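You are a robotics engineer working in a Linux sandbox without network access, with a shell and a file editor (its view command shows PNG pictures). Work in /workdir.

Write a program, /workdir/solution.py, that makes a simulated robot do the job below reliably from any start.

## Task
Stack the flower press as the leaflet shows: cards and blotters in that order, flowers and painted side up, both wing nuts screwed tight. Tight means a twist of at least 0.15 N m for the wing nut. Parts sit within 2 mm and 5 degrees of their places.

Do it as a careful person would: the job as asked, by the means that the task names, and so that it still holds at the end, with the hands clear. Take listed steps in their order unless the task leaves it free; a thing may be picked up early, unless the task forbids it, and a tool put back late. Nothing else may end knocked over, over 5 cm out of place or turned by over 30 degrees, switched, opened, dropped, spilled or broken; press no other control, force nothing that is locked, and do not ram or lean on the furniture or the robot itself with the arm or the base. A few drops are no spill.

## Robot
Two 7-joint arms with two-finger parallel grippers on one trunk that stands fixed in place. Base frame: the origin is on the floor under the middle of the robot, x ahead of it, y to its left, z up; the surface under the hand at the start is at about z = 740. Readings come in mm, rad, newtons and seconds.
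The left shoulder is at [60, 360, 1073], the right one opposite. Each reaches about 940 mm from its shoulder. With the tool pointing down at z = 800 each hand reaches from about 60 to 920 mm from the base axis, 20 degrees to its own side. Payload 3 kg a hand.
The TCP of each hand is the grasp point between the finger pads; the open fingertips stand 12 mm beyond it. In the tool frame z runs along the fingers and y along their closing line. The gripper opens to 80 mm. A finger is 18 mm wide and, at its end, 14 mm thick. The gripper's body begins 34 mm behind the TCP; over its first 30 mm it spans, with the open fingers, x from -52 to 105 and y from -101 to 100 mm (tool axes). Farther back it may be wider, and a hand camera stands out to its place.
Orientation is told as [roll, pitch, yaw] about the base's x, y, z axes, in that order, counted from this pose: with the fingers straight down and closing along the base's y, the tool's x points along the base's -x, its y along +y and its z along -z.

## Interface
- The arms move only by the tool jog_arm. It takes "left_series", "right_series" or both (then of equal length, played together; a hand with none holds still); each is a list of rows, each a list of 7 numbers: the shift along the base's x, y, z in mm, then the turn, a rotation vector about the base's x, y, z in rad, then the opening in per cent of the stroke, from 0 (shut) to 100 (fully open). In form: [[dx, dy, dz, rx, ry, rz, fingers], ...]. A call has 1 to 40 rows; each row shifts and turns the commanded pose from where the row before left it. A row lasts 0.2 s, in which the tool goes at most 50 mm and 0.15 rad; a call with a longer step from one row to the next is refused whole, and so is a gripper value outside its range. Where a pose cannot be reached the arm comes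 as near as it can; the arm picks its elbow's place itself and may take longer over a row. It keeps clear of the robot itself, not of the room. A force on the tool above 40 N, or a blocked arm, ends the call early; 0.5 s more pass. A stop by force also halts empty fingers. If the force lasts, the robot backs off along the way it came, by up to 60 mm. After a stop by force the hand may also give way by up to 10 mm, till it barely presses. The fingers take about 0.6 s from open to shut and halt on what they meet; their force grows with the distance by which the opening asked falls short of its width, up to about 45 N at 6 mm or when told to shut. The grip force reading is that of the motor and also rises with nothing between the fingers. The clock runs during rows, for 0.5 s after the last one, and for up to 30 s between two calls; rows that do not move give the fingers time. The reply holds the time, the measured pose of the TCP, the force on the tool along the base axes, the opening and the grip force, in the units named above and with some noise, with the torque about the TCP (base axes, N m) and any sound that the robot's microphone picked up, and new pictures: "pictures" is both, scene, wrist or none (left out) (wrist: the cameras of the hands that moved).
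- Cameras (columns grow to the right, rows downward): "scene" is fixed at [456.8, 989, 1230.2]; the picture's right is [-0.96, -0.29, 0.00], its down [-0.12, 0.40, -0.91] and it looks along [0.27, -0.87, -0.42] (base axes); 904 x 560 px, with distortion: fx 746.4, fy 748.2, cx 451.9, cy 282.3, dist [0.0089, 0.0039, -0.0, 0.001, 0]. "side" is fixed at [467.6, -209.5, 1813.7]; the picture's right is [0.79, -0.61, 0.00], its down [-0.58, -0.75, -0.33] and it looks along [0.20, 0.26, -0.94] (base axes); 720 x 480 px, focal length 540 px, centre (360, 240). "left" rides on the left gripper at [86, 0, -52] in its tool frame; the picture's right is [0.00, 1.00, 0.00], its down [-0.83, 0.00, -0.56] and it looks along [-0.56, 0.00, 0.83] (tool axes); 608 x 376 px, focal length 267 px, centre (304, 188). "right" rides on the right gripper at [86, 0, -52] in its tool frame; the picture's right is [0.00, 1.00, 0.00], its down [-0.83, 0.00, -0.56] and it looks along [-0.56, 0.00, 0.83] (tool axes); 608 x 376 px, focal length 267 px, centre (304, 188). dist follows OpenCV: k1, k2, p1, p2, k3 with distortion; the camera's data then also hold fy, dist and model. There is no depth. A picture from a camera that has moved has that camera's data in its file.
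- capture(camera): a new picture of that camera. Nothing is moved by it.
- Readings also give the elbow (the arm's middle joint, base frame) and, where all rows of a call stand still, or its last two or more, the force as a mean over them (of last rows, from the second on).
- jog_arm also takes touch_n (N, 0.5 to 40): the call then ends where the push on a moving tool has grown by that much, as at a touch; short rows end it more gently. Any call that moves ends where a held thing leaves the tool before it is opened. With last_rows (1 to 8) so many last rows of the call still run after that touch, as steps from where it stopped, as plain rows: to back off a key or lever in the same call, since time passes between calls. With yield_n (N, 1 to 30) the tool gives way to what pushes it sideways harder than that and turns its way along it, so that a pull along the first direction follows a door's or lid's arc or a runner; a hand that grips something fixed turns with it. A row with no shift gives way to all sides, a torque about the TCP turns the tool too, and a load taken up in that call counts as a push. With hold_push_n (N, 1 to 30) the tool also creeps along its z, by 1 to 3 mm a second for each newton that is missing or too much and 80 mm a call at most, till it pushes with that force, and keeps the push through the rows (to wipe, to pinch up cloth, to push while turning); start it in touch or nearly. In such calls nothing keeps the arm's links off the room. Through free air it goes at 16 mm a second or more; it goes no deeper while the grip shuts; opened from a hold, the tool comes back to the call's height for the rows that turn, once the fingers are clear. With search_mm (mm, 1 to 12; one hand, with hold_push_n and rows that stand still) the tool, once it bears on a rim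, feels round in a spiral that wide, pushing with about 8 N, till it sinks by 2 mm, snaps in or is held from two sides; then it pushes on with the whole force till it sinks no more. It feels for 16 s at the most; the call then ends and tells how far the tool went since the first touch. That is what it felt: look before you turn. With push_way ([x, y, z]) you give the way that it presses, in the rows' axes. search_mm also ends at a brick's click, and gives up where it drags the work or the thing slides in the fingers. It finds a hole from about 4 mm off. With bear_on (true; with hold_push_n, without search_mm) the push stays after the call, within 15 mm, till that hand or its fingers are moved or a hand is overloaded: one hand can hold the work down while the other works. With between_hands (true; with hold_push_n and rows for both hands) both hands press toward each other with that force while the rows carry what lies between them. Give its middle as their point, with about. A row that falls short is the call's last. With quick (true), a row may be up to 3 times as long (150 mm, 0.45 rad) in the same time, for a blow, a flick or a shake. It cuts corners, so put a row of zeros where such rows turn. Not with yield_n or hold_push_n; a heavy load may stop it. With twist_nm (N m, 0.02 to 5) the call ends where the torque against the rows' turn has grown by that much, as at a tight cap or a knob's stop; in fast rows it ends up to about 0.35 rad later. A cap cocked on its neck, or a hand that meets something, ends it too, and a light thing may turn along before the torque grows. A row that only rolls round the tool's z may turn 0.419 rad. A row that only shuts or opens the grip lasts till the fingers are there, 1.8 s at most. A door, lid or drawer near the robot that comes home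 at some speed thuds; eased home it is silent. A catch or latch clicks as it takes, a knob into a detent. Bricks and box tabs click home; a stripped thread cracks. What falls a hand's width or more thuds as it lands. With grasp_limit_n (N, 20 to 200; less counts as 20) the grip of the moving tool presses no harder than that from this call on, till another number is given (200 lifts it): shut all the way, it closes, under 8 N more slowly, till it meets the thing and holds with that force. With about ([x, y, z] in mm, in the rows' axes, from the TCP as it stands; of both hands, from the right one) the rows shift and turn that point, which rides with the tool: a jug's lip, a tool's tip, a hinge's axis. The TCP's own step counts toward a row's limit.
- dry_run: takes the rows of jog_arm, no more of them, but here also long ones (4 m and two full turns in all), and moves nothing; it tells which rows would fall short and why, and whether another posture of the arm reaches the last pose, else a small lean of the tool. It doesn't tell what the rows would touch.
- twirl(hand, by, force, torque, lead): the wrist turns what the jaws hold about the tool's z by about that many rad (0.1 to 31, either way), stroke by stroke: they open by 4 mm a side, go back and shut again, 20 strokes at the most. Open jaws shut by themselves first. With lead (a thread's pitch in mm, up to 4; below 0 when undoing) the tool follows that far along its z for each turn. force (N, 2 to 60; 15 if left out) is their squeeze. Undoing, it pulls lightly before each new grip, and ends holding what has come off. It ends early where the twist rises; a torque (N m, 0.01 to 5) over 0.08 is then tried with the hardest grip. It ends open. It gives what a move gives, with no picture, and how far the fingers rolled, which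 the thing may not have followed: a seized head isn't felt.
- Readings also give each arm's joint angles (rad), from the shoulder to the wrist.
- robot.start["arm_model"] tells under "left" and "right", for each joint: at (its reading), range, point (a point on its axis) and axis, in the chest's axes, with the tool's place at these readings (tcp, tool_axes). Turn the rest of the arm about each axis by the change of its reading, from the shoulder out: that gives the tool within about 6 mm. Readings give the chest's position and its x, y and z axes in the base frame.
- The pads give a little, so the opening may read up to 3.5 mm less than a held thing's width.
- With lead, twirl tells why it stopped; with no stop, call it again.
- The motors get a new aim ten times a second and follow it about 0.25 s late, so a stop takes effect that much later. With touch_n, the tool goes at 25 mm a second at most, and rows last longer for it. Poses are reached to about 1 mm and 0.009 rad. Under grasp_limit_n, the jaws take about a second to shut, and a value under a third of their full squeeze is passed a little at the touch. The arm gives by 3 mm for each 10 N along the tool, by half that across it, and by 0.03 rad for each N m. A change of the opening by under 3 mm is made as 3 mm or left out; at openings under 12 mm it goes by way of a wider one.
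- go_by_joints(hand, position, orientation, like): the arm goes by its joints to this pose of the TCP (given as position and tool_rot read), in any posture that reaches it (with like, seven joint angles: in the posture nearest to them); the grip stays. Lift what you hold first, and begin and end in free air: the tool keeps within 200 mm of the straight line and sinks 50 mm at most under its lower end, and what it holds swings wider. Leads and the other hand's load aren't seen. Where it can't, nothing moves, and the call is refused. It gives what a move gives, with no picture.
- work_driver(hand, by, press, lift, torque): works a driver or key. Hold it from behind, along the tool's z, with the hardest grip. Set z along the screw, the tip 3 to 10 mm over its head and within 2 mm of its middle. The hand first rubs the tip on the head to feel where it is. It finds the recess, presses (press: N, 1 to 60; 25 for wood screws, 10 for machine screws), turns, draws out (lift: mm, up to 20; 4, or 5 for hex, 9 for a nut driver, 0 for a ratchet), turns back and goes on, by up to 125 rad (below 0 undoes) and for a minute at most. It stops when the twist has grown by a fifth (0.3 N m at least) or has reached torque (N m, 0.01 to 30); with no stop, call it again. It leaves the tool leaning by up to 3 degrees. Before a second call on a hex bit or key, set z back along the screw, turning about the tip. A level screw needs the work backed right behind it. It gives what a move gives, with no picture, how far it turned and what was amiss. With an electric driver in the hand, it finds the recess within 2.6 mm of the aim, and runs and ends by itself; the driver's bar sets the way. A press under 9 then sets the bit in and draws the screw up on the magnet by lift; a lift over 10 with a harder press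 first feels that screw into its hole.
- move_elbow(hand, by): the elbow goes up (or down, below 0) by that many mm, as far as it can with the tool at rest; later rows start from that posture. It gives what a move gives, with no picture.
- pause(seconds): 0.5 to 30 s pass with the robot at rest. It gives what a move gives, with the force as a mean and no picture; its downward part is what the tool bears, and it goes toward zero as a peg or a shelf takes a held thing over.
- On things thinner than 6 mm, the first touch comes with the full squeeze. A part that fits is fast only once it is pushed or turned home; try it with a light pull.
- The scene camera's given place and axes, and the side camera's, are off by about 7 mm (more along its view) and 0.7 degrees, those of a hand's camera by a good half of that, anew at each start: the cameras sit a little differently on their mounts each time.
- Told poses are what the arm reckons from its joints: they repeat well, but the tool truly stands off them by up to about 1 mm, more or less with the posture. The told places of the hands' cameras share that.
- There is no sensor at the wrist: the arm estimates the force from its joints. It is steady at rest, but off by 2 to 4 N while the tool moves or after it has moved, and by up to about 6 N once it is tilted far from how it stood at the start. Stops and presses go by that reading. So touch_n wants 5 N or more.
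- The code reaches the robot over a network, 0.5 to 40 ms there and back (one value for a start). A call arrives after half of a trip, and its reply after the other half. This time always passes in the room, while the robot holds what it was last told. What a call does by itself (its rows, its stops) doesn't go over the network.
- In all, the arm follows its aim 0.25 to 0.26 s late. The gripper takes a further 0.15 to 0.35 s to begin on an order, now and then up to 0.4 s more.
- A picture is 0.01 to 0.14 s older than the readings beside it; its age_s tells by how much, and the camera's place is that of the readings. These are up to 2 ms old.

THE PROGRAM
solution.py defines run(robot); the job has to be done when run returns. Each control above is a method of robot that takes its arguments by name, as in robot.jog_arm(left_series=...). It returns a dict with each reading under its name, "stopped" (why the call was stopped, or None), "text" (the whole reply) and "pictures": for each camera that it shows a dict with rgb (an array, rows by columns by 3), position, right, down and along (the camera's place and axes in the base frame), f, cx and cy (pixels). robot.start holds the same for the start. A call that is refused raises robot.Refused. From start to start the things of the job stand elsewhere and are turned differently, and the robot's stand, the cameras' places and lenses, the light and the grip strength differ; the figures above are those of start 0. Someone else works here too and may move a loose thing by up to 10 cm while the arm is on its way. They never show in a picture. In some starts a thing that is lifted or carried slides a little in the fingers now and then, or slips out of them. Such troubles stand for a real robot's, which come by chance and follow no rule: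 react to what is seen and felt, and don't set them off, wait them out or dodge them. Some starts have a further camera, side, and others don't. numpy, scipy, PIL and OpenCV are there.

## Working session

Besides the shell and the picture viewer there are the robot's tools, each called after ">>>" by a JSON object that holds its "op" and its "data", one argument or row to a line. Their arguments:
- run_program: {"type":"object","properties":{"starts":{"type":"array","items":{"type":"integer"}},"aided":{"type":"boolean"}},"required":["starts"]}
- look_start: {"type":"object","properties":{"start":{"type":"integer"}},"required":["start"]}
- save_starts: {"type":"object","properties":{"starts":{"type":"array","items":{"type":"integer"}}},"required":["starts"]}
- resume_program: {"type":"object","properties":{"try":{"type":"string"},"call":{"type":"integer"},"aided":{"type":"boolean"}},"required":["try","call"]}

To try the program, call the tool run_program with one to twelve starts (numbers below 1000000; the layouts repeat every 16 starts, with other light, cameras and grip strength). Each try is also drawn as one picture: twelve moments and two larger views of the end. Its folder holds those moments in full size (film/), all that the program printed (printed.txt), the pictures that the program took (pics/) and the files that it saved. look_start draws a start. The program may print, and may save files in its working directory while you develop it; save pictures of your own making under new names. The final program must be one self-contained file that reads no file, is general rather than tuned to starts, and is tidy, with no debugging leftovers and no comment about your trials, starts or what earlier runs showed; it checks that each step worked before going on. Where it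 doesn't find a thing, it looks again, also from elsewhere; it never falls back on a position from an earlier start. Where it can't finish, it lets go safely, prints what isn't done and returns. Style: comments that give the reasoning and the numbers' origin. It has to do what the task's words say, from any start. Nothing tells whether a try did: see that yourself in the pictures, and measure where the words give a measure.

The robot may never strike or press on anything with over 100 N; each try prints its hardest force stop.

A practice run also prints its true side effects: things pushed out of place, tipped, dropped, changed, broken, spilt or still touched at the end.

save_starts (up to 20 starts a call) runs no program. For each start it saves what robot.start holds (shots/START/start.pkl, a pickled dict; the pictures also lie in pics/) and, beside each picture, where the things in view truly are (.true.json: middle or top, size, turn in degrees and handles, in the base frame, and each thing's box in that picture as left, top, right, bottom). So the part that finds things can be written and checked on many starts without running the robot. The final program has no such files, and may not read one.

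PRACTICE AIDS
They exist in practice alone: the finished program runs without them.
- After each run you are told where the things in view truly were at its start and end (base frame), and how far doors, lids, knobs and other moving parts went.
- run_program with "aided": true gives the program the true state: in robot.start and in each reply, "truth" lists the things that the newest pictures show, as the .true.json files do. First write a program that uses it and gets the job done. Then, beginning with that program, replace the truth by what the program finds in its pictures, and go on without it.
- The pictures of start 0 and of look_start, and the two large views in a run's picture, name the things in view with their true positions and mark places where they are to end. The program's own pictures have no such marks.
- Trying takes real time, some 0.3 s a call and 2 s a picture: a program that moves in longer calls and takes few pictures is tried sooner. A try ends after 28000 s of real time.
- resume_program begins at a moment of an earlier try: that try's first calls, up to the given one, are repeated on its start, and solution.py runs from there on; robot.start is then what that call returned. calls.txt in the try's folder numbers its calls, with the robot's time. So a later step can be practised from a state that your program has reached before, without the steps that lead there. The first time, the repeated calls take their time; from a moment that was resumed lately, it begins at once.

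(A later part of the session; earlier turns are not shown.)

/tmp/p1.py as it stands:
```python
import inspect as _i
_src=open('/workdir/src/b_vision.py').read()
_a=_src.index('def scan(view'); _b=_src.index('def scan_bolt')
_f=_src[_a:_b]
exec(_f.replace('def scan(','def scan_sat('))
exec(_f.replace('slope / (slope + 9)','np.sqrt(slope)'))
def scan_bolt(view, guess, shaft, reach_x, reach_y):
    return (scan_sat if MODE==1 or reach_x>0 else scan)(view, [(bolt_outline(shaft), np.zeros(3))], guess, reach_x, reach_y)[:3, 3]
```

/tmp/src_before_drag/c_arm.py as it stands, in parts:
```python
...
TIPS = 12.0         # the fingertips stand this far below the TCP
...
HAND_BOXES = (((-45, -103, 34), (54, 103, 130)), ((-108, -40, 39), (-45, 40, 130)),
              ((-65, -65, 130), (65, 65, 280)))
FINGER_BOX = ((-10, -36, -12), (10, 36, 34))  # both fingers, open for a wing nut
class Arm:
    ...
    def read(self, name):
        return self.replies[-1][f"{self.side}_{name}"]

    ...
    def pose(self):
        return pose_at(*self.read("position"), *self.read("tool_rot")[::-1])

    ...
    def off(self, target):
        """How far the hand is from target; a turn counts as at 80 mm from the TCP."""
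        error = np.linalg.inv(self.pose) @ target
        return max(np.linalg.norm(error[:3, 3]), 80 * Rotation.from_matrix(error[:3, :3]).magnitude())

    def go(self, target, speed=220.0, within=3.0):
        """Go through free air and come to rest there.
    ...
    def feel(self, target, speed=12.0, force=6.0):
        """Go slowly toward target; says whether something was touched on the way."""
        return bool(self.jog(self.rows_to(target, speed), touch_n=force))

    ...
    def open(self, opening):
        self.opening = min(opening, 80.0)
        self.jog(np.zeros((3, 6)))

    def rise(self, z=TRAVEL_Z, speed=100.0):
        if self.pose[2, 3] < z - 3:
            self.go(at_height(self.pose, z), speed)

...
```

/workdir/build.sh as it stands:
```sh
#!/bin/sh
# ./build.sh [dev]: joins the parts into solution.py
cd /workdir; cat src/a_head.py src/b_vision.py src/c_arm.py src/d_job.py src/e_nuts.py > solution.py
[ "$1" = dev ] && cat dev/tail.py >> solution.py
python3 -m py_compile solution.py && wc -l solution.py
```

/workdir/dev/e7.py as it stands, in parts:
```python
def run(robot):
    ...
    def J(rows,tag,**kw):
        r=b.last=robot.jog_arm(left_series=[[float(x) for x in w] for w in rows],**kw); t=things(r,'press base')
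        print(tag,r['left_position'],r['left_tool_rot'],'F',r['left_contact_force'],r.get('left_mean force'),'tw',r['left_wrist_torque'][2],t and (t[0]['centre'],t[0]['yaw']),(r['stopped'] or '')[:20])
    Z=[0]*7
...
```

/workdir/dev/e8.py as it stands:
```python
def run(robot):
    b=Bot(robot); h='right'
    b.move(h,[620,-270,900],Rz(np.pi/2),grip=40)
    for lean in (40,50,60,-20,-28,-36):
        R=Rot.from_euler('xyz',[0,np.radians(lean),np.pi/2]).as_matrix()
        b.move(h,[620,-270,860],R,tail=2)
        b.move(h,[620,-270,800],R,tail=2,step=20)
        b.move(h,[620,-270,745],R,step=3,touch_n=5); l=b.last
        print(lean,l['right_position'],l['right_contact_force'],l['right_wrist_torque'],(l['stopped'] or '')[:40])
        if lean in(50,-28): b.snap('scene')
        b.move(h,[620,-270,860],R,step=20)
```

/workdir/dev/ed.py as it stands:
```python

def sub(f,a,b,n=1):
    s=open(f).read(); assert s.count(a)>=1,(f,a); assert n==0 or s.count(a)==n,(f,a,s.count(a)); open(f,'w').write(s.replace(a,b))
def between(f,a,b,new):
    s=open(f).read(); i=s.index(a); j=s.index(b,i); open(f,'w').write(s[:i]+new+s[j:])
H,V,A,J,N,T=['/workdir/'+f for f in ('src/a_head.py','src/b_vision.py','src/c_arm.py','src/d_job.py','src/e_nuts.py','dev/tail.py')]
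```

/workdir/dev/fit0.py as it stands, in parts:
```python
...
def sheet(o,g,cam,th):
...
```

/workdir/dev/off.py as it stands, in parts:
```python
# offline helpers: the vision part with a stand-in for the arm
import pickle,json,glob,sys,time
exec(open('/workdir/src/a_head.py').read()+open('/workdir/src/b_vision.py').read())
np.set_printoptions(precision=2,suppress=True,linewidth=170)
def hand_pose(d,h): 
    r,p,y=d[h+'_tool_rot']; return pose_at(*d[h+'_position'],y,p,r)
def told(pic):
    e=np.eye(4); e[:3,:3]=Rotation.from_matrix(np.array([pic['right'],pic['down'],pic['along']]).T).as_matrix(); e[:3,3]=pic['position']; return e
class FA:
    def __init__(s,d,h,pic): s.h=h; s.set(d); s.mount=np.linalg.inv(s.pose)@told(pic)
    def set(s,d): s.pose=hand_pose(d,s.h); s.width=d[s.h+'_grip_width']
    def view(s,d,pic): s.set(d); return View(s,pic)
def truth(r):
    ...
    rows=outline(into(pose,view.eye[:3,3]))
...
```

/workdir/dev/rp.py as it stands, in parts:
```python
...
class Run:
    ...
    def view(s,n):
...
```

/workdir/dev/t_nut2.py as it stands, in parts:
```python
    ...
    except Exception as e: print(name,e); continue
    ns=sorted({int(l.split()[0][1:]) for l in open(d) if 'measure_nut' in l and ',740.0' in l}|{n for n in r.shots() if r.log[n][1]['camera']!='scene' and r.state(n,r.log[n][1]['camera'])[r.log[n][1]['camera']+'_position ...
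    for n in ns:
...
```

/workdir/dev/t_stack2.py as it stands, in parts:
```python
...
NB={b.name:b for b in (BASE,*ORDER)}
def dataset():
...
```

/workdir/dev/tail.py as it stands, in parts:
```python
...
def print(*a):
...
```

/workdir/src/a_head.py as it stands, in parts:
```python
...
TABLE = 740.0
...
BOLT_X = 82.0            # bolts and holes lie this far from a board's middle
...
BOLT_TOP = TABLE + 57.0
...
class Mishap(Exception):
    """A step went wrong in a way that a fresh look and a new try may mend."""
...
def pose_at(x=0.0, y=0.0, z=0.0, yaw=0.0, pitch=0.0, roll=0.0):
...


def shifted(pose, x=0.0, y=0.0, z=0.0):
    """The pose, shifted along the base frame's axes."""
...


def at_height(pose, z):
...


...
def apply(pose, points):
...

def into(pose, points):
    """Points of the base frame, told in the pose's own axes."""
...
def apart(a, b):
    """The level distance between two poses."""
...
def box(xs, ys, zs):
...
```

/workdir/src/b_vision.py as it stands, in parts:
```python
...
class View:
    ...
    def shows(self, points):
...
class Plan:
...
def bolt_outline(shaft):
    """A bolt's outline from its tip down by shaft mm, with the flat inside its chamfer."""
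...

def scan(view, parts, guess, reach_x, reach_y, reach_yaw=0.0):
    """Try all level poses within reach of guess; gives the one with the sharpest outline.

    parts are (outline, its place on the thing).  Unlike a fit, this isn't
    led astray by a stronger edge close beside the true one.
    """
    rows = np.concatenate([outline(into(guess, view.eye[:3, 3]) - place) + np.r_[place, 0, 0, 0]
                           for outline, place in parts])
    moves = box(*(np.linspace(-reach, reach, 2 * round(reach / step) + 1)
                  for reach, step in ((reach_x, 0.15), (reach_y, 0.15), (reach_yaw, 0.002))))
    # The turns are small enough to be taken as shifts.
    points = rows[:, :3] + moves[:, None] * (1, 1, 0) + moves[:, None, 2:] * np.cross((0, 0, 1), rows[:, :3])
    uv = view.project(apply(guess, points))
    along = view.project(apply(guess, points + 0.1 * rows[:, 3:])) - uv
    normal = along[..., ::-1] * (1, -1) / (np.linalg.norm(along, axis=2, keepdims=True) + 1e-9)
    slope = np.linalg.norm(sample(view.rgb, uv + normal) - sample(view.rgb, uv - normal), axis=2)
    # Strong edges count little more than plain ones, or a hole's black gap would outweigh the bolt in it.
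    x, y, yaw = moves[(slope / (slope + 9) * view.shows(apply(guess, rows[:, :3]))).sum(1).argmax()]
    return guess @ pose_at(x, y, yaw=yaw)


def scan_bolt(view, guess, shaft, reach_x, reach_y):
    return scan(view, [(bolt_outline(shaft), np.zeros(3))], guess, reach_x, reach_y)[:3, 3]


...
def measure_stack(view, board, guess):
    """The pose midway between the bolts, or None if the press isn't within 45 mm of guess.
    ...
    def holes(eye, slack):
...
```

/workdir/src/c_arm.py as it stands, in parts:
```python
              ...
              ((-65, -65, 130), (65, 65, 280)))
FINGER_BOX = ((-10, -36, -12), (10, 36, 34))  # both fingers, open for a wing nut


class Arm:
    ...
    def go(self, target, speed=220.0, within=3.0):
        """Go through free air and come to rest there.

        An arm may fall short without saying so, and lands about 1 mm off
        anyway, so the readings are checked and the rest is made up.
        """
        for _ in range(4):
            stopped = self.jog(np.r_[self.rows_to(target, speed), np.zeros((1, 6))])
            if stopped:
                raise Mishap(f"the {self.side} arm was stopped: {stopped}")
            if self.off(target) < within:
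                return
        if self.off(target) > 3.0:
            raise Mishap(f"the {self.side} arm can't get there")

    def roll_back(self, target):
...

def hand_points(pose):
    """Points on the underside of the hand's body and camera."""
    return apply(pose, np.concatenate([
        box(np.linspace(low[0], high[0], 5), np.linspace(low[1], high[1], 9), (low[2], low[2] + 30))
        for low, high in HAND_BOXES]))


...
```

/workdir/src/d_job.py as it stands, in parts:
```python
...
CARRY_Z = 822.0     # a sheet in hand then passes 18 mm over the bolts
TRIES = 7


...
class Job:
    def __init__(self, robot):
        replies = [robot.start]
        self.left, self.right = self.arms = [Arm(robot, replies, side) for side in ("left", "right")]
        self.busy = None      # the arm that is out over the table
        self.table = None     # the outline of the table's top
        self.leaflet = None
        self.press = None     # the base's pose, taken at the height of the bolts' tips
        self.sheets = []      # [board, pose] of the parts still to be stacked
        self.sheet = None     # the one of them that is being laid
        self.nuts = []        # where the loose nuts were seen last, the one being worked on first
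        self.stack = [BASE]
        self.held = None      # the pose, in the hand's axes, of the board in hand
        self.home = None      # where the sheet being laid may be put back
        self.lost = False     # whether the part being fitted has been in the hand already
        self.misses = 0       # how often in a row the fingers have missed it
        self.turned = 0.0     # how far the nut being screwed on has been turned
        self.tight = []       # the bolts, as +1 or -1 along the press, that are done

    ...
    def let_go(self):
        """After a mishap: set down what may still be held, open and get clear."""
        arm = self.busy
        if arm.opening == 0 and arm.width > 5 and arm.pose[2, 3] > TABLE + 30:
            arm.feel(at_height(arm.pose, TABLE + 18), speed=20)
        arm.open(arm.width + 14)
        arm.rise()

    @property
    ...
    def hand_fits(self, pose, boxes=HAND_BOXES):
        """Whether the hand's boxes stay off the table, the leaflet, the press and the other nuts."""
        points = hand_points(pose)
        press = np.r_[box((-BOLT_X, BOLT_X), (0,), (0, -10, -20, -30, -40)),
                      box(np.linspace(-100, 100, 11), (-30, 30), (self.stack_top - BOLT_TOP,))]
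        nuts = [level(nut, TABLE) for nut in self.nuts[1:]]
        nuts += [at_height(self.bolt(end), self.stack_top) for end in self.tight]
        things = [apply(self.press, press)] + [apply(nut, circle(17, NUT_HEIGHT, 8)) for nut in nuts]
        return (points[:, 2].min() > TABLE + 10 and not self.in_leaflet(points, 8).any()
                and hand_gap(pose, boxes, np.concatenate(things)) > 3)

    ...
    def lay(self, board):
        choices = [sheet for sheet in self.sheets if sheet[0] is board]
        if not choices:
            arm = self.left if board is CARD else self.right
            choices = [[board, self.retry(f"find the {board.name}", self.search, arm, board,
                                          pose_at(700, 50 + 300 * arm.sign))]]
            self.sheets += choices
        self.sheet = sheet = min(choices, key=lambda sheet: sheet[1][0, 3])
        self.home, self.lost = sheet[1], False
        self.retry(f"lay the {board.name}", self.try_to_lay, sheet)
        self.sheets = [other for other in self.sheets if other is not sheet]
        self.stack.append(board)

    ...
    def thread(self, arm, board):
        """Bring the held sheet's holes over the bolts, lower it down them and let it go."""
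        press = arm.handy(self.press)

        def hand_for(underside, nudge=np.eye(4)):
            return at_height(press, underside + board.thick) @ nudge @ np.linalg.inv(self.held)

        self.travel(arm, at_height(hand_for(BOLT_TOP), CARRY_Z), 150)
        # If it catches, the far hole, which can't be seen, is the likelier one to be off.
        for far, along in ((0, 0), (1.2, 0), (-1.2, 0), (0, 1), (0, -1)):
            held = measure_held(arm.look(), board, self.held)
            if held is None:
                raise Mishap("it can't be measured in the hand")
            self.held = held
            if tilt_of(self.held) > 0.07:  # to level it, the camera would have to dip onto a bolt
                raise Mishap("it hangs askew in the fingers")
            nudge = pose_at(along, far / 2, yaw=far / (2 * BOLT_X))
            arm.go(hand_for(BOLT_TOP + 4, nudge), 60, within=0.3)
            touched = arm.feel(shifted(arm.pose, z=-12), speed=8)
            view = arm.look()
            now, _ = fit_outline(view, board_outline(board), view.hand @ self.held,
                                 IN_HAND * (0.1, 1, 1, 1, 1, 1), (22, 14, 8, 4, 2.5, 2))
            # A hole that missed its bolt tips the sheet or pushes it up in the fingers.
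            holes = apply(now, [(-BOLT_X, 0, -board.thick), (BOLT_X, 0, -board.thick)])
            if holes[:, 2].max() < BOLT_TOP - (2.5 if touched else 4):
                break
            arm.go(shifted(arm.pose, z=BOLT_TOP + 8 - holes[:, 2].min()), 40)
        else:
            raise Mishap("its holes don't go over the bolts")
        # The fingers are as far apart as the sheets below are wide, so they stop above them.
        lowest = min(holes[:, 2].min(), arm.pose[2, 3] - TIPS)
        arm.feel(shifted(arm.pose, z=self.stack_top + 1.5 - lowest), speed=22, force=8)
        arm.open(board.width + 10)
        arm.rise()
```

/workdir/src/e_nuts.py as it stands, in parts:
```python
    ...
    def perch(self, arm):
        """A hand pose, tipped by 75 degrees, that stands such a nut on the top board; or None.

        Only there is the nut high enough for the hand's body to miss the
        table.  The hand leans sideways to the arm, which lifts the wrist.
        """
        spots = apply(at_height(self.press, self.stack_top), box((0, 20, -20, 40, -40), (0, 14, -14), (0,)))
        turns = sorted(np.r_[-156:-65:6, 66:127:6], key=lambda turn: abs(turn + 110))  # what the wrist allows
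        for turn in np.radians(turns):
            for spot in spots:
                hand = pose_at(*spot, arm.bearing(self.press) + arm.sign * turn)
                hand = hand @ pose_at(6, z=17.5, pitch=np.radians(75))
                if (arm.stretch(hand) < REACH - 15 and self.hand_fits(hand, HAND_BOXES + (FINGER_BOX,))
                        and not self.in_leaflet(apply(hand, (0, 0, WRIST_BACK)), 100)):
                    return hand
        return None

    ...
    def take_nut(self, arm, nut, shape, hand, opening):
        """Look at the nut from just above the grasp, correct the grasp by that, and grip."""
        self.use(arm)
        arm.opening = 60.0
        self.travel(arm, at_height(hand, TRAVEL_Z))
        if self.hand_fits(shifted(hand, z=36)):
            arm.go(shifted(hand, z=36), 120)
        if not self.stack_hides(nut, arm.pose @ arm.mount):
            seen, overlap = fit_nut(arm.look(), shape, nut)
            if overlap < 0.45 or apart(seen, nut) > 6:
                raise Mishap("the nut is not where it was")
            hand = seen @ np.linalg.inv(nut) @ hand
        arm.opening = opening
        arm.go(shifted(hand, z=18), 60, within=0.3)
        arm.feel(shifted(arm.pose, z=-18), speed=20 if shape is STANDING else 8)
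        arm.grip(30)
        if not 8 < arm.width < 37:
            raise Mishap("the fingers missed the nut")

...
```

```bash
cd /workdir && cat > /tmp/v.py <<'EOF'
import sys; sys.path.insert(0,'/workdir/dev')
from rp import *
import off
from t_stack2 import dataset, NB
off.MODE=1; exec(open('/tmp/p1.py').read(),vars(off))
D=dataset()
for name,side in (('027_start25','right'),('017_start23','left'),('040_start103','left'),('020_start14','left'),('021_start10','left')):
    R=Run(name); ref=None; s=name+': '
    for _,n,sd,b,x,y,z,yaw in [d for d in D if d[0]==name and d[2]==side and d[3]!='top board']:
        p=off.measure_stack(R.view(n),NB[b],pose_at(x,y,z,np.radians(yaw)))
        if ref is None or apart(ref,p)>5: ref=p
        e=into(ref,apply(p,[(-82,0,0),(82,0,0)])); s+='%d %s[%.1f|%.1f %.1f] '%(n,b[:2],e[0,0]+82,e[0,1],e[1,1])
    print(s)
EOF
python3 /tmp/v.py
```

```text
027_start25: 106 ca[0.0|-0.0 0.0] 132 ca[0.3|0.1 0.3] 151 pa[-0.6|-0.1 -0.3] 203 ca[0.6|-0.0 -0.2] 232 ca[0.5|-0.1 -0.6] 252 fe[0.1|-0.1 -1.2] 303 ca[0.6|-0.1 -1.8] 329 ca[0.6|-0.0 -1.5] 348 da[0.3|-0.0 -1.4] 370 ca[0.2|0.1 -1.3] 397 ca[0.5|-0.0 -1.3] 
017_start23: 31 ba[0.0|0.0 -0.0] 35 ba[-0.0|-0.4 -0.3] 46 ba[0.0|0.0 -0.0] 50 ba[0.9|0.3 -0.1] 77 ca[0.2|0.2 0.8] 103 pa[0.5|0.1 0.3] 122 ca[0.5|0.0 0.4] 147 fe[-0.1|0.4 0.7] 163 ca[0.5|0.3 1.2] 190 da[0.2|0.4 1.6] 211 ca[-0.5|0.6 2.0] 
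040_start103: 33 ba[-0.0|-0.0 0.0] 37 ba[-0.7|0.3 0.2] 48 ba[-0.0|0.0 0.0] 52 ba[0.1|-0.1 0.2] 71 ca[-0.6|-0.1 -0.0] 97 pa[0.2|-0.1 0.8] 116 ca[0.2|0.1 1.1] 141 fe[-0.4|0.3 1.5] 160 ca[0.2|-0.2 0.4] 185 da[-0.7|0.2 1.4] 204 ca[-1.0|0.2 1.6] 
020_start14: 31 ba[0.0|0.0 -0.0] 33 ba[-0.1|0.0 0.0] 37 ba[-0.2|-0.1 0.3] 56 ca[-0.2|0.0 0.8] 82 pa[-0.3|0.3 0.3] 101 ca[-0.1|0.2 -0.2] 126 fe[0.0|0.4 0.9] 145 ca[-0.8|0.0 0.5] 171 da[-1.2|0.9 0.1] 191 ca[-2.8|0.9 0.3] 
021_start10: 33 ba[-0.0|0.0 -0.0] 35 ba[0.2|-0.3 -0.8] 39 ba[-0.1|-0.4 -0.6] 49 ba[1.0|-0.0 0.9] 53 ba[1.0|-0.2 0.9] 64 ba[0.0|0.0 -0.0] 68 ba[0.5|0.0 0.2] 87 ca[0.1|-0.0 0.1] 112 pa[0.2|-0.1 0.1] 132 ca[0.4|0.1 0.7] 157 fe[-0.1|0.4 0.7] 177 ca[-0.5|0.4 0.3] 203 da[-0.3|0.1 -0.1] 223 ca[-0.4|0.3 0.9] 
```

```bash
cd /workdir && python3 - <<'EOF'
exec(open('/workdir/dev/ed.py').read())
sub(V, '''    # Strong edges count little more than plain ones, or a hole's black gap would outweigh the bolt in it.
    x, y, yaw = moves[(slope / (slope + 9) * view.shows(apply(guess, rows[:, :3]))).sum(1).argmax()]
''', '''    x, y, yaw = moves[(weigh(slope) * view.shows(apply(guess, rows[:, :3]))).sum(1).argmax()]
''')
sub(V, 'reach_y, reach_yaw=0.0):', 'reach_y, reach_yaw=0.0, weigh=np.sqrt):')
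sub(V, '''    return scan(view, [(bolt_outline(shaft), np.zeros(3))], guess, reach_x, reach_y)[:3, 3]
''', '''    """A bolt's tip.  Strong edges count little more than plain ones, or the hole's black gap would win."""
    return scan(view, [(bolt_outline(shaft), np.zeros(3))], guess, reach_x, reach_y,
                weigh=lambda slope: slope / (slope + 9))[:3, 3]
''')
# nudges that carry over from try to try
sub(J, '''        self.misses = 0       # how often in a row the fingers have missed it
''', '''        self.misses = 0       # how often in a row the fingers have missed it
        self.caught = []      # the ends, as +1 or -1, at which it has caught on a bolt
''')
sub(J, "        self.home, self.lost = sheet[1], False\n", "        self.home, self.lost, self.caught = sheet[1], False, []\n")
between(J, '''        # If it catches, the far hole''', '''            held = measure_held''', '''        for _ in NUDGES:
''')
sub(J, '''            nudge = pose_at(along, far / 2, yaw=far / (2 * BOLT_X))
''', '''            across, along = NUDGES[len(self.caught) % len(NUDGES)]
            nudge = pose_at(along, across / 2, yaw=across * sum(self.caught[-1:]) / (2 * BOLT_X))
''')
sub(J, '''                break
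            arm.go(shifted(arm.pose, z=BOLT_TOP + 8''', '''                break
            self.caught.append(1 if holes[1, 2] > holes[0, 2] else -1)
            arm.go(shifted(arm.pose, z=BOLT_TOP + 8''')
sub(J, '''TRIES = 7
''', '''# With the bolt's chamfer, a hole may be 1.5 mm off.  One that catches is tried so far across and along.
NUDGES = ((0, 0), (1.1, 0), (-1.1, 0), (0, 1), (0, -1))
TRIES = 7
''')
# fingers in the look at a nut
sub(A, '''FINGER_BOX = ((-10, -36, -12), (10, 36, 34))  # both fingers, open for a wing nut
''', '')
sub(A, '''def hand_points(pose):''', '''def with_fingers(opening):
    """The hand's boxes and one more round both fingers."""
    return *HAND_BOXES, ((-10, -opening / 2 - 16, -TIPS), (10, opening / 2 + 16, 34))


def hand_points(pose):''')
sub(N, 'HAND_BOXES + (FINGER_BOX,)', 'with_fingers(42)')
sub(N, 'if self.hand_fits(shifted(hand, z=36)):', 'if self.hand_fits(shifted(hand, z=36), with_fingers(arm.opening)):')
sub(J, 'box(np.linspace(-100, 100, 11), (-30, 30), (self.stack_top - BOLT_TOP,))', 'box(np.linspace(-100, 100, 41), (-30, 30), (self.stack_top - BOLT_TOP,))')
sub(A, '''            if self.off(target) < within:
                return
''', '''            if self.off(target) < within:
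                return
            if self.off(target) > 1.5 and np.linalg.norm(self.force) > 10:  # free, it reads up to 7 N
                raise Mishap(f"the {self.side} hand has met something")
''')
sub(J, '''        if arm.opening == 0 and arm.width > 5 and arm.pose[2, 3] > TABLE + 30:
            arm.feel(at_height(arm.pose, TABLE + 18), speed=20)
        arm.open(arm.width + 14)
        arm.rise()
''', '''        if arm.opening == 0:
            if arm.width > 5 and arm.pose[2, 3] > TABLE + 30:
                arm.feel(at_height(arm.pose, TABLE + 18), speed=20)
            arm.open(arm.width + 14)
        arm.rise()
''')
import pickle,glob,numpy as np
F=[]
for d in sorted(glob.glob('/workdir/runs/0[234]*/log.pkl')):
    L=pickle.load(open(d,'rb'))
    for i,(n,kw,r) in enumerate(L):
        if n=='jog_arm' and len(kw)==1:
            k=list(kw)[0]; s=k.split('_')[0]; rows=np.array(kw[k])
            if not rows[-1,:6].any() and rows[:,:6].any(): F.append((round(np.linalg.norm(r[s+'_contact_force']),1),d.split('/')[3],i,r[s+'_position'][2],np.round(r[s+'_tool_rot'][:2],1).tolist()))
F.sort(reverse=True); print(len(F), np.percentile([f[0] for f in F],[50,99,99.9])); print(F[:22])
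EOF
cat dev/t_perch.py | head -30
```

```text
7874 [1.7    4.     6.1858]
[(np.float64(33.7), '027_start25', 548, 778.9, [-0.0, -0.0]), (np.float64(32.7), '040_start100', 262, 796.2, [-0.0, -0.0]), (np.float64(26.1), '040_start100', 261, 796.4, [-0.0, -0.0]), (np.float64(25.0), '027_start25', 547, 779.1, [-0.0, 0.0]), (np.float64(19.2), '027_start25', 546, 779.7, [-0.0, 0.0]), (np.float64(18.1), '040_start100', 260, 796.9, [-0.0, 0.0]), (np.float64(12.0), '040_start100', 259, 797.2, [-0.0, -0.0]), (np.float64(10.9), '027_start25', 545, 780.0, [-0.0, 0.0]), (np.float64(5.5), '040_start103', 214, 822.3, [0.0, -0.0]), (np.float64(5.1), '021_start10', 256, 793.4, [0.0, -0.0]), (np.float64(4.9), '040_start101', 93, 807.7, [-0.0, -0.0]), (np.float64(4.8), '040_start97', 45, 834.7, [-0.0, -0.0]), (np.float64(4.8), '021_start12', 425, 835.4, [-0.0, 0.6]), (np.float64(4.7), '040_start101', 8, 815.0, [0.0, 0.0]), (np.float64(4.7), '036_start18', 41, 835.0, [-0.0, 0.0]), (np.float64(4.7), '021_start12', 269, 834.8, [-0.0, -0.0]), (np.float64(4.7), '021_start12', 268, 834.8, [-0.0, -0.0]), (np.float64(4.6), '040_start101', 380, 775.8, [0.0, 0.4]), (np.float64(4.6), '027_start18', 43, 781.8, [0.0, 0.0]), (np.float64(4.6), '024_start29', 299, 806.8, [0.0, 0.0]), (np.float64(4.6), '024_start29', 17, 979.2, [-0.0, 0.0]), (np.float64(4.5), '040_start103', 180, 835.3, [0.0, -0.0])]
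import pickle,sys,glob; sys.path.insert(0,'/workdir')
from solution import *
class R: start=pickle.load(open('/workdir/shots/25/start.pkl','rb'))
j=Job(R); j.stack=[BASE,*ORDER]
j.leaflet=pose_at(900,100,TABLE)
for xy in ((625,143),(700,0),(720,150),(560,200)):
  for tight in ([],[1]):
    j.tight=tight; s=''
    for yaw in range(-180,180,15):
        j.press=pose_at(*xy,BOLT_TOP,np.radians(yaw)); s+=''.join(a.side[0] if j.perch(a) is not None else '.' for a in j.arms)+' '
    print(xy,len(tight),s)
```

```bash
cd /workdir && sed -i 's/np.linalg.norm(self.force) > 10:  # free, it reads up to 7 N/np.linalg.norm(self.force) > 9:  # in free air it reads up to 6 N/' src/c_arm.py && cat /tmp/src_before_drag/{a_head,b_vision,c_arm,d_job,e_nuts}.py > solution.py && python3 dev/t_perch.py > /tmp/a.txt; ./build.sh && python3 dev/t_perch.py > /tmp/b.txt; diff /tmp/a.txt /tmp/b.txt; cat /tmp/b.txt; ./build.sh dev
```

```text
1725 solution.py
(625, 143) 0 lr lr lr .r .r lr lr lr lr lr l. lr lr lr lr .r .r lr lr lr lr lr l. lr 
(625, 143) 1 lr lr lr .r .r lr lr lr lr lr l. l. lr lr lr .r .r lr lr lr lr l. l. lr 
(700, 0) 0 lr lr lr .r lr lr lr lr lr l. lr lr lr lr lr .r lr lr lr lr lr l. lr lr 
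(700, 0) 1 lr lr lr .r .r lr lr lr lr l. l. lr lr lr .r .r lr lr lr lr l. l. lr lr 
(720, 150) 0 lr lr lr lr .r lr lr lr lr l. l. l. lr lr lr lr .r lr lr lr lr l. l. l. 
(720, 150) 1 lr lr l. l. .r .r lr lr lr l. l. l. lr lr lr .r .r lr lr lr lr l. l. l. 
(560, 200) 0 lr lr lr lr .r lr lr lr lr lr l. lr lr lr lr lr .r lr lr lr lr lr l. lr 
(560, 200) 1 lr lr lr lr .r .r lr lr lr lr l. l. lr lr lr .r .r lr lr lr lr l. l. lr 
1792 solution.py
```

>>> {"op": "run_program", "data": {
  "starts": [104,105,106,107,108,109,110,111]
}}

```text
start 104: the program ran to its end; ended at 893 s after 520 calls; force stops 0; side effects: none; picture: runs/041_start104/film.png
truly, at the start (base frame, mm): press base middle [605.0, 64.0, 768.0], turned -104.0 degrees; press card middle [565.0, 361.0, 756.0], turned -76.0 degrees; pansy blotter middle [677.0, -192.0, 755.0], turned -79.0 degrees; press card middle [647.0, 384.0, 756.0], turned -75.0 degrees; fern blotter middle [507.0, -220.0, 755.0], turned -80.0 degrees; press card middle [730.0, 408.0, 756.0], turned -74.0 degrees; daisy blotter middle [592.0, -206.0, 755.0], turned -82.0 degrees; press card middle [813.0, 431.0, 756.0], turned -73.0 degrees; top board middle [761.0, -178.0, 759.0], turned -81.0 degrees; wing nut middle [821.0, 149.0, 750.0], turned 150.0 degrees; wing nut middle [614.0, 221.0, 750.0], turned -68.0 degrees; drying rest middle [634.0, -199.0, 747.0], turned -81.0 degrees; drying rest middle [689.0, 396.0, 747.0], turned -74.0 degrees
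truly, at the end (base frame, mm): press base middle [606.0, 64.0, 768.0], turned -99.0 degrees; press card middle [606.0, 64.0, 754.0], turned -99.0 degrees; pansy blotter middle [605.0, 65.0, 757.0], turned -99.0 degrees; press card middle [605.0, 64.0, 761.0], turned -99.0 degrees; fern blotter middle [605.0, 65.0, 764.0], turned -99.0 degrees; press card middle [605.0, 65.0, 768.0], turned -98.0 degrees; daisy blotter middle [605.0, 65.0, 771.0], turned -99.0 degrees; press card middle [605.0, 64.0, 775.0], turned -99.0 degrees; top board middle [605.0, 64.0, 782.0], turned -99.0 degrees; wing nut middle [593.0, -17.0, 797.0], turned -149.0 degrees; wing nut middle [618.0, 145.0, 797.0], turned 40.0 degrees; drying rest middle [689.0, 396.0, 747.0], turned -74.0 degrees; drying rest middle [634.0, -199.0, 747.0], turned -81.0 degrees
The press is stacked and both wing nuts are tight.
END t=893 calls=521

start 105: the program ran to its end; ended at 885 s after 523 calls; force stops 0; side effects: none; picture: runs/041_start105/film.png
truly, at the start (base frame, mm): press base middle [644.0, 153.0, 768.0], turned 20.0 degrees; press card middle [529.0, 371.0, 756.0], turned -96.0 degrees; pansy blotter middle [699.0, -153.0, 755.0], turned -86.0 degrees; press card middle [615.0, 365.0, 756.0], turned -95.0 degrees; fern blotter middle [527.0, -160.0, 755.0], turned -86.0 degrees; press card middle [700.0, 358.0, 756.0], turned -94.0 degrees; daisy blotter middle [613.0, -156.0, 755.0], turned -88.0 degrees; press card middle [786.0, 352.0, 756.0], turned -93.0 degrees; top board middle [785.0, -149.0, 759.0], turned -87.0 degrees; wing nut middle [791.0, 120.0, 750.0], turned 180.0 degrees; wing nut middle [654.0, -18.0, 750.0], turned -128.0 degrees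; drying rest middle [656.0, -155.0, 747.0], turned -87.0 degrees; drying rest middle [657.0, 362.0, 747.0], turned -94.0 degrees
truly, at the end (base frame, mm): press base middle [625.0, 147.0, 768.0], turned 21.0 degrees; press card middle [624.0, 147.0, 754.0], turned 20.0 degrees; pansy blotter middle [624.0, 147.0, 757.0], turned -159.0 degrees; press card middle [624.0, 147.0, 761.0], turned 21.0 degrees; fern blotter middle [624.0, 147.0, 764.0], turned -159.0 degrees; press card middle [624.0, 146.0, 768.0], turned 21.0 degrees; daisy blotter middle [624.0, 147.0, 771.0], turned -160.0 degrees; press card middle [624.0, 147.0, 775.0], turned 20.0 degrees; top board middle [624.0, 147.0, 782.0], turned -160.0 degrees; wing nut middle [701.0, 175.0, 797.0], turned -142.0 degrees; wing nut middle [548.0, 118.0, 797.0], turned -78.0 degrees; drying rest middle [657.0, 362.0, 747.0], turned -94.0 degrees
The press is stacked and both wing nuts are tight.
END t=885 calls=524

start 106: the program ran to its end; ended at 999 s after 608 calls; force stops 0; side effects: none; picture: runs/041_start106/film.png
truly, at the start (base frame, mm): press base middle [718.0, 78.0, 768.0], turned 150.0 degrees; press card middle [577.0, 292.0, 756.0], turned -91.0 degrees; pansy blotter middle [724.0, -235.0, 755.0], turned -75.0 degrees; press card middle [663.0, 293.0, 756.0], turned -90.0 degrees; fern blotter middle [557.0, -275.0, 755.0], turned -75.0 degrees; press card middle [749.0, 294.0, 756.0], turned -89.0 degrees; daisy blotter middle [641.0, -255.0, 755.0], turned -77.0 degrees; press card middle [835.0, 295.0, 756.0], turned -88.0 degrees; top board middle [808.0, -215.0, 759.0], turned -76.0 degrees; wing nut middle [627.0, -91.0, 750.0], turned -64.0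 degrees; wing nut middle [547.0, -55.0, 750.0], turned 97.0 degrees; drying rest middle [682.0, -245.0, 747.0], turned -76.0 degrees; drying rest middle [706.0, 294.0, 747.0], turned -89.0 degrees
truly, at the end (base frame, mm): press base middle [671.0, 83.0, 768.0], turned 154.0 degrees; press card middle [671.0, 85.0, 754.0], turned -26.0 degrees; pansy blotter middle [671.0, 84.0, 757.0], turned -26.0 degrees; press card middle [671.0, 83.0, 761.0], turned -26.0 degrees; fern blotter middle [671.0, 83.0, 764.0], turned -26.0 degrees; press card middle [672.0, 84.0, 768.0], turned -26.0 degrees; daisy blotter middle [670.0, 83.0, 771.0], turned -26.0 degrees; press card middle [670.0, 83.0, 775.0], turned -26.0 degrees; top board middle [671.0, 84.0, 782.0], turned -26.0 degrees; wing nut middle [745.0, 47.0, 797.0], turned 31.0 degrees; wing nut middle [597.0, 119.0, 797.0], turned 109.0 degrees; drying rest middle [706.0, 294.0, 747.0], turned -89.0 degrees; drying rest middle [682.0, -245.0, 747.0], turned -76.0 degrees
Trying again to lay the pansy blotter: it hangs askew in the fingers.
The press is stacked and both wing nuts are tight.
END t=1000 calls=609

start 107: the program ran to its end; ended at 959 s after 565 calls; force stops 0; side effects: none; picture: runs/041_start107/film.png
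truly, at the start (base frame, mm): press base middle [674.0, -75.0, 768.0], turned -171.0 degrees; press card middle [495.0, 329.0, 756.0], turned -97.0 degrees; pansy blotter middle [669.0, -264.0, 755.0], turned -91.0 degrees; press card middle [580.0, 321.0, 756.0], turned -96.0 degrees; fern blotter middle [497.0, -257.0, 755.0], turned -91.0 degrees; press card middle [666.0, 312.0, 756.0], turned -95.0 degrees; daisy blotter middle [583.0, -260.0, 755.0], turned -93.0 degrees; press card middle [751.0, 304.0, 756.0], turned -94.0 degrees; top board middle [754.0, -267.0, 759.0], turned -92.0 degrees; wing nut middle [614.0, 48.0, 750.0], turned -51.0 degrees; wing nut middle [672.0, 75.0, 750.0], turned -146.0 degrees; drying rest middle [626.0, -262.0, 747.0], turned -92.0 degrees; drying rest middle [623.0, 317.0, 747.0], turned -95.0 degrees
truly, at the end (base frame, mm): press base middle [673.0, -59.0, 768.0], turned 179.0 degrees; press card middle [672.0, -60.0, 754.0], turned -1.0 degrees; pansy blotter middle [672.0, -59.0, 757.0], turned 179.0 degrees; press card middle [672.0, -59.0, 761.0], turned -1.0 degrees; fern blotter middle [672.0, -59.0, 764.0], turned 179.0 degrees; press card middle [673.0, -59.0, 768.0], turned -1.0 degrees; daisy blotter middle [673.0, -59.0, 771.0], turned 179.0 degrees; press card middle [672.0, -59.0, 775.0], turned -1.0 degrees; top board middle [673.0, -59.0, 782.0], turned 180.0 degrees; wing nut middle [591.0, -58.0, 797.0], turned 17.0 degrees; wing nut middle [755.0, -60.0, 797.0], turned -124.0 degrees; drying rest middle [623.0, 317.0, 747.0], turned -95.0 degrees; drying rest middle [626.0, -262.0, 747.0], turned -92.0 degrees
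The press is stacked and both wing nuts are tight.
END t=959 calls=566

start 108: the program ran to its end; ended at 972 s after 602 calls; force stops 0; side effects: none; picture: runs/041_start108/film.png
truly, at the start (base frame, mm): press base middle [637.0, 174.0, 768.0], turned -178.0 degrees; press card middle [524.0, 579.0, 756.0], turned -84.0 degrees; pansy blotter middle [689.0, 10.0, 755.0], turned -82.0 degrees; press card middle [609.0, 590.0, 756.0], turned -83.0 degrees; fern blotter middle [518.0, -9.0, 755.0], turned -83.0 degrees; press card middle [695.0, 601.0, 756.0], turned -82.0 degrees; daisy blotter middle [604.0, 0.0, 755.0], turned -85.0 degrees; press card middle [780.0, 612.0, 756.0], turned -81.0 degrees; top board middle [775.0, 20.0, 759.0], turned -84.0 degrees; wing nut middle [652.0, 345.0, 750.0], turned -54.0 degrees; wing nut middle [893.0, 97.0, 750.0], turned -33.0 degrees; drying rest middle [647.0, 5.0, 747.0], turned -84.0 degrees; drying rest middle [652.0, 596.0, 747.0], turned -83.0 degrees
truly, at the end (base frame, mm): press base middle [605.0, 167.0, 768.0], turned 177.0 degrees; press card middle [606.0, 167.0, 754.0], turned -3.0 degrees; pansy blotter middle [604.0, 166.0, 757.0], turned 177.0 degrees; press card middle [605.0, 166.0, 761.0], turned -3.0 degrees; fern blotter middle [605.0, 167.0, 764.0], turned 177.0 degrees; press card middle [605.0, 168.0, 768.0], turned -3.0 degrees; daisy blotter middle [605.0, 168.0, 771.0], turned 177.0 degrees; press card middle [605.0, 168.0, 775.0], turned -3.0 degrees; top board middle [605.0, 167.0, 782.0], turned -3.0 degrees; wing nut middle [523.0, 171.0, 797.0], turned 34.0 degrees; drying rest middle [652.0, 596.0, 747.0], turned -83.0 degrees
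The press is stacked and both wing nuts are tight.
END t=972 calls=603

start 109: the program ran to its end; ended at 1020 s after 610 calls; force stops 0; side effects: none; picture: runs/041_start109/film.png
truly, at the start (base frame, mm): press base middle [547.0, 71.0, 768.0], turned -128.0 degrees; press card middle [508.0, 315.0, 756.0], turned -102.0 degrees; pansy blotter middle [796.0, -225.0, 755.0], turned -97.0 degrees; press card middle [593.0, 300.0, 756.0], turned -101.0 degrees; fern blotter middle [625.0, -200.0, 755.0], turned -97.0 degrees; press card middle [677.0, 285.0, 756.0], turned -100.0 degrees; daisy blotter middle [710.0, -213.0, 755.0], turned -99.0 degrees; press card middle [762.0, 269.0, 756.0], turned -99.0 degrees; top board middle [881.0, -237.0, 759.0], turned -98.0 degrees; wing nut middle [693.0, 13.0, 750.0], turned -117.0 degrees; wing nut middle [729.0, -68.0, 750.0], turned 101.0 degrees; drying rest middle [635.0, 292.0, 747.0], turned -100.0 degrees; drying rest middle [753.0, -219.0, 747.0], turned -98.0 degrees
truly, at the end (base frame, mm): press base middle [548.0, 68.0, 768.0], turned -124.0 degrees; press card middle [547.0, 68.0, 754.0], turned -124.0 degrees; pansy blotter middle [547.0, 68.0, 757.0], turned -124.0 degrees; press card middle [548.0, 69.0, 761.0], turned -125.0 degrees; fern blotter middle [548.0, 69.0, 764.0], turned -125.0 degrees; press card middle [547.0, 68.0, 768.0], turned -124.0 degrees; daisy blotter middle [548.0, 68.0, 771.0], turned -125.0 degrees; press card middle [548.0, 69.0, 775.0], turned -125.0 degrees; top board middle [548.0, 69.0, 782.0], turned -125.0 degrees; wing nut middle [594.0, 136.0, 797.0], turned 30.0 degrees; wing nut middle [502.0, 1.0, 797.0], turned 107.0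 degrees; drying rest middle [635.0, 292.0, 747.0], turned -100.0 degrees
Trying again to lay the pansy blotter: it hangs askew in the fingers.
Trying again to lay the top board: it hangs askew in the fingers.
Trying again to screw a wing nut on: the nut is not where it was.
The press is stacked and both wing nuts are tight.
END t=1020 calls=611

start 110: the program ran to its end; ended at 911 s after 546 calls; force stops 0; side effects: none; picture: runs/041_start110/film.png
truly, at the start (base frame, mm): press base middle [562.0, 165.0, 768.0], turned -179.0 degrees; press card middle [507.0, 319.0, 756.0], turned -93.0 degrees; pansy blotter middle [673.0, -226.0, 755.0], turned -103.0 degrees; press card middle [593.0, 318.0, 756.0], turned -92.0 degrees; fern blotter middle [507.0, -183.0, 755.0], turned -103.0 degrees; press card middle [679.0, 316.0, 756.0], turned -91.0 degrees; daisy blotter middle [590.0, -205.0, 755.0], turned -105.0 degrees; press card middle [765.0, 314.0, 756.0], turned -90.0 degrees; top board middle [756.0, -247.0, 759.0], turned -104.0 degrees; wing nut middle [548.0, -16.0, 750.0], turned -92.0 degrees; wing nut middle [778.0, 97.0, 750.0], turned -70.0 degrees; drying rest middle [631.0, -215.0, 747.0], turned -104.0 degrees; drying rest middle [636.0, 317.0, 747.0], turned -91.0 degrees; leaflet middle [942.0, 54.0, 873.0], turned -91.0 degrees
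truly, at the end (base frame, mm): press base middle [563.0, 178.0, 768.0], turned -173.0 degrees; press card middle [563.0, 178.0, 754.0], turned 7.0 degrees; pansy blotter middle [563.0, 178.0, 757.0], turned 6.0 degrees; press card middle [563.0, 178.0, 761.0], turned 6.0 degrees; fern blotter middle [563.0, 178.0, 764.0], turned 6.0 degrees; press card middle [563.0, 178.0, 768.0], turned 7.0 degrees; daisy blotter middle [563.0, 178.0, 771.0], turned 6.0 degrees; press card middle [563.0, 178.0, 775.0], turned 6.0 degrees; top board middle [563.0, 178.0, 782.0], turned 6.0 degrees; wing nut middle [482.0, 168.0, 797.0], turned -63.0 degrees; wing nut middle [644.0, 187.0, 797.0], turned 50.0 degrees; drying rest middle [636.0, 317.0, 747.0], turned -91.0 degrees; drying rest middle [631.0, -215.0, 747.0], turned -104.0 degrees
The press is stacked and both wing nuts are tight.
END t=911 calls=547

start 111: the program ran to its end; ended at 1014 s after 594 calls; force stops 0; side effects: none; picture: runs/041_start111/film.png
truly, at the start (base frame, mm): press base middle [749.0, -27.0, 768.0], turned -2.0 degrees; press card middle [507.0, 255.0, 756.0], turned -92.0 degrees; pansy blotter middle [722.0, -259.0, 755.0], turned -80.0 degrees; press card middle [593.0, 254.0, 756.0], turned -91.0 degrees; fern blotter middle [552.0, -286.0, 755.0], turned -80.0 degrees; press card middle [679.0, 252.0, 756.0], turned -90.0 degrees; daisy blotter middle [637.0, -272.0, 755.0], turned -82.0 degrees; press card middle [765.0, 251.0, 756.0], turned -89.0 degrees; top board middle [807.0, -246.0, 759.0], turned -81.0 degrees; wing nut middle [837.0, 126.0, 750.0], turned 58.0 degrees; wing nut middle [581.0, 22.0, 750.0], turned 34.0 degrees; drying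 rest middle [636.0, 253.0, 747.0], turned -91.0 degrees; drying rest middle [680.0, -266.0, 747.0], turned -81.0 degrees
truly, at the end (base frame, mm): press base middle [669.0, -57.0, 768.0], turned 3.0 degrees; press card middle [669.0, -57.0, 754.0], turned 3.0 degrees; pansy blotter middle [669.0, -57.0, 757.0], turned -177.0 degrees; press card middle [669.0, -57.0, 761.0], turned 3.0 degrees; fern blotter middle [670.0, -57.0, 764.0], turned -177.0 degrees; press card middle [670.0, -57.0, 768.0], turned 3.0 degrees; daisy blotter middle [668.0, -57.0, 771.0], turned -177.0 degrees; press card middle [668.0, -57.0, 775.0], turned 3.0 degrees; top board middle [669.0, -57.0, 782.0], turned -177.0 degrees; wing nut middle [751.0, -53.0, 797.0], turned 79.0 degrees; wing nut middle [587.0, -61.0, 797.0], turned -162.0 degrees; drying rest middle [636.0, 253.0, 747.0], turned -91.0 degrees; drying rest middle [680.0, -266.0, 747.0], turned -81.0 degrees
Trying again to screw a wing nut on: it slipped out of the fingers.
The press is stacked and both wing nuts are tight.
END t=1014 calls=595
```

View /workdir/runs/041_start108/film.png

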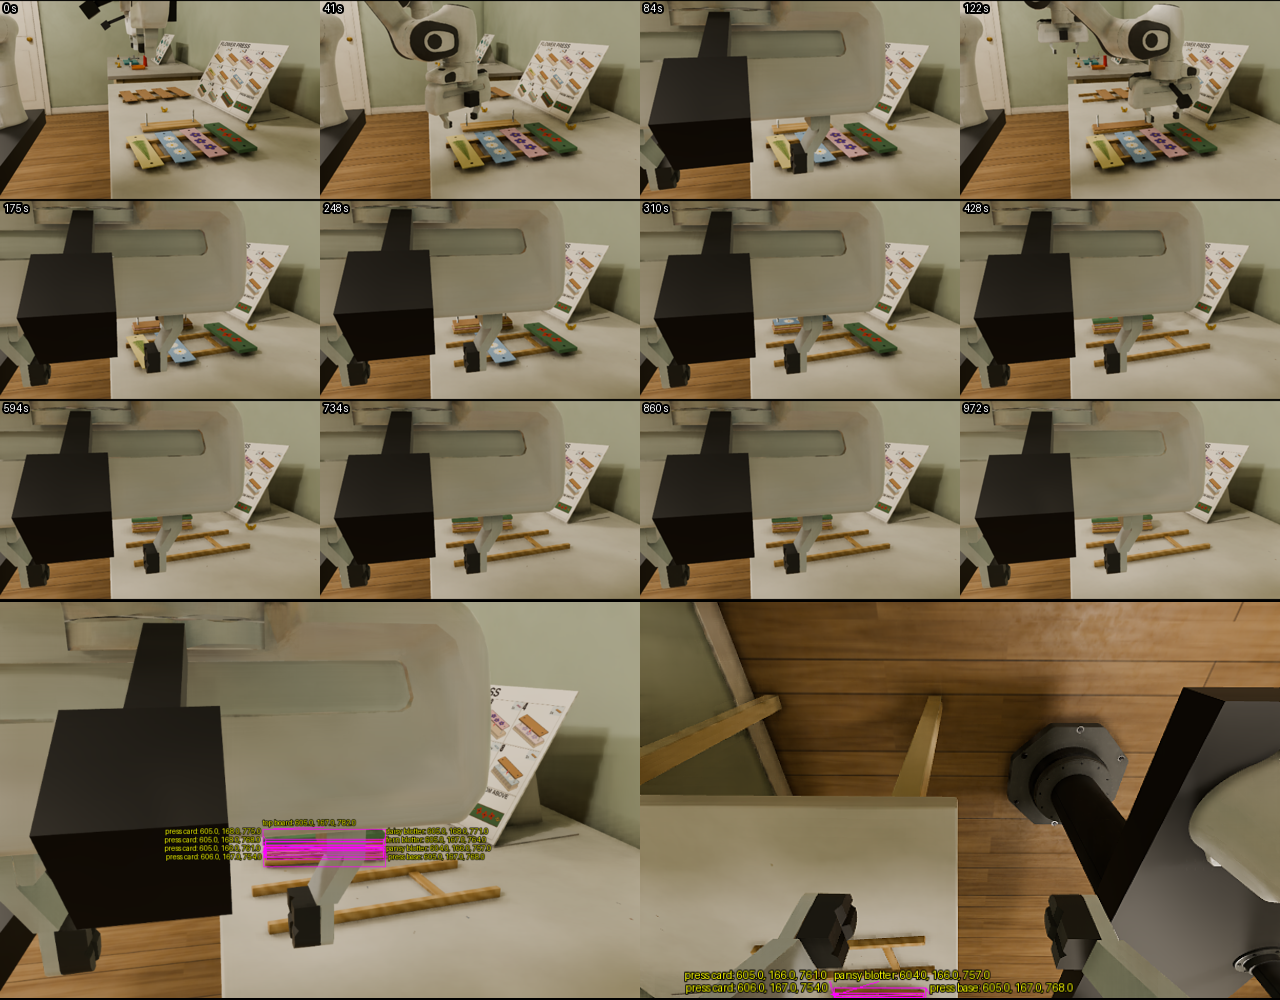

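```bash
cd /workdir && for s in 106 109; do grep -B5 -A5 "askew" runs/041_start$s/trace.txt | cut -c1-130; echo; done; grep -B3 -A12 "slipped" runs/041_start111/trace.txt | cut -c1-130;  for d in runs/041_*; do echo -n "$d: "; grep -c measure_held $d/trace.txt; done
```

```text
[79 t120] measure_stack right card None
[83 t129] measure_stack right card (667.2,77.7,756.0 y149.4 t0.0)
[85 t132] measure_board pansy blotter (724.0,-234.7,757.1 y105.2 t0.0)
[93 t145] measure_held (11.5,0.6,-4.1 y-0.1 t0.8) was (11.6,-0.0,-3.7 y-0.3 t0.4)
[101 t152] measure_held (11.4,0.5,-3.1 y-0.1 t4.5) was (11.5,0.6,-4.1 y-0.1 t0.8)
Trying again to lay the pansy blotter: it hangs askew in the fingers.
[109 t163] measure_board pansy blotter (724.6,-234.9,757.3 y104.5 t0.0)
[109 t163] free_grips [-11, 40, -45, 80, -80]
[111 t166] measure_stack right card (667.5,78.0,756.0 y149.4 t0.0)
[113 t168] measure_board pansy blotter (724.6,-234.9,757.2 y104.5 t0.1)
[120 t180] measure_held (10.8,0.6,-4.9 y0.0 t1.6) was (10.7,-0.0,-4.3 y-0.1 t0.2)

[58 t99] measure_stack left card (547.5,69.6,756.0 y-128.4 t0.0)
[58 t99] STEP lay the pansy blotter
[61 t106] measure_stack right card (547.9,71.1,756.0 y51.7 t0.0)
[63 t108] measure_board pansy blotter (796.0,-224.2,757.1 y83.5 t0.2)
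[71 t121] measure_held (20.5,-0.0,-5.2 y0.2 t4.2) was (20.3,0.1,-3.6 y0.1 t0.5)
Trying again to lay the pansy blotter: it hangs askew in the fingers.
[79 t132] measure_board pansy blotter (793.7,-223.7,757.2 y84.0 t0.1)
[79 t132] free_grips [-20, 40, -45, 80, -80]
[81 t135] measure_stack right card (548.0,71.0,756.0 y51.8 t0.0)
[83 t138] measure_board pansy blotter (793.3,-223.6,757.0 y84.0 t0.0)
[92 t151] measure_held (19.9,-0.2,-4.1 y-0.3 t0.4) was (19.7,-0.1,-4.2 y-0.3 t0.3)
--
[222 t332] measure_board top board (881.1,-236.4,765.1 y81.9 t0.1)
[224 t333] measure_board top board (881.1,-236.5,764.5 y82.0 t0.1)
[233 t348] draw_in (811.8,-226.7,764.5 y82.0 t0.0)
[237 t351] measure_board top board (812.4,-226.9,764.4 y82.3 t0.2)
[244 t363] measure_held (19.2,-0.2,2.6 y-0.1 t4.1) was (18.8,-0.1,3.0 y-0.3 t0.4)
Trying again to lay the top board: it hangs askew in the fingers.
[252 t375] measure_board top board (810.9,-226.6,764.3 y82.0 t0.2)
[252 t375] free_grips [-20, 40, -45, -80]
[255 t379] measure_stack right card (548.0,70.8,776.4 y51.7 t0.0)
[258 t383] measure_board top board (811.2,-227.1,764.5 y82.0 t0.1)
[266 t395] measure_held (20.2,-0.2,2.6 y0.1 t3.3) was (19.5,-0.0,3.2 y-0.0 t0.1)

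[421 t701] measure_nut (664.4,-43.7,786.4 y83.2 t0.0) FALLEN q0.25
[421 t701] measure_nut (700.7,-52.4,786.4 y176.7 t0.0) FALLEN q0.27
[421 t701] measure_nut (625.3,-47.9,786.4 y125.7 t0.0) up q0.23
Trying again to screw a wing nut on: it slipped out of the fingers.
[440 t730] measure_stack right top board (667.9,-54.1,786.4 y-0.1 t0.0)
[442 t733] nut_on_bolt None turned 0.0
[445 t741] measure_nut (657.3,126.7,740.0 y43.4 t0.0) up q0.83
[445 t741] measure_nut (657.2,126.7,740.0 y43.4 t0.0) up q0.83
[445 t741] measure_nut (584.4,-29.5,740.0 y-86.9 t0.0) FALLEN q0.54
[445 t741] measure_nut (685.0,-80.0,740.0 y56.9 t0.0) up q0.24
[445 t741] measure_nut (636.8,-86.8,740.0 y134.8 t0.0) up q0.28
[445 t741] measure_nut (733.9,-93.9,740.0 y32.1 t0.0) up q0.26
[445 t741] measure_nut (664.2,-43.1,786.4 y84.5 t0.0) FALLEN q0.24
[445 t741] measure_nut (700.3,-52.3,786.4 y176.9 t0.0) FALLEN q0.27
[466 t777] turn_nut False turned 1.00 [749.8 -54.6 809.6] [-0.1  0.3  0.8]
[469 t780] nut_on_bolt (750.5,-53.6,791.9 y-66.5 t0.0) turned 1.0
runs/041_start104: 8
runs/041_start105: 8
runs/041_start106: 10
runs/041_start107: 8
runs/041_start108: 8
runs/041_start109: 10
runs/041_start110: 9
runs/041_start111: 8
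```

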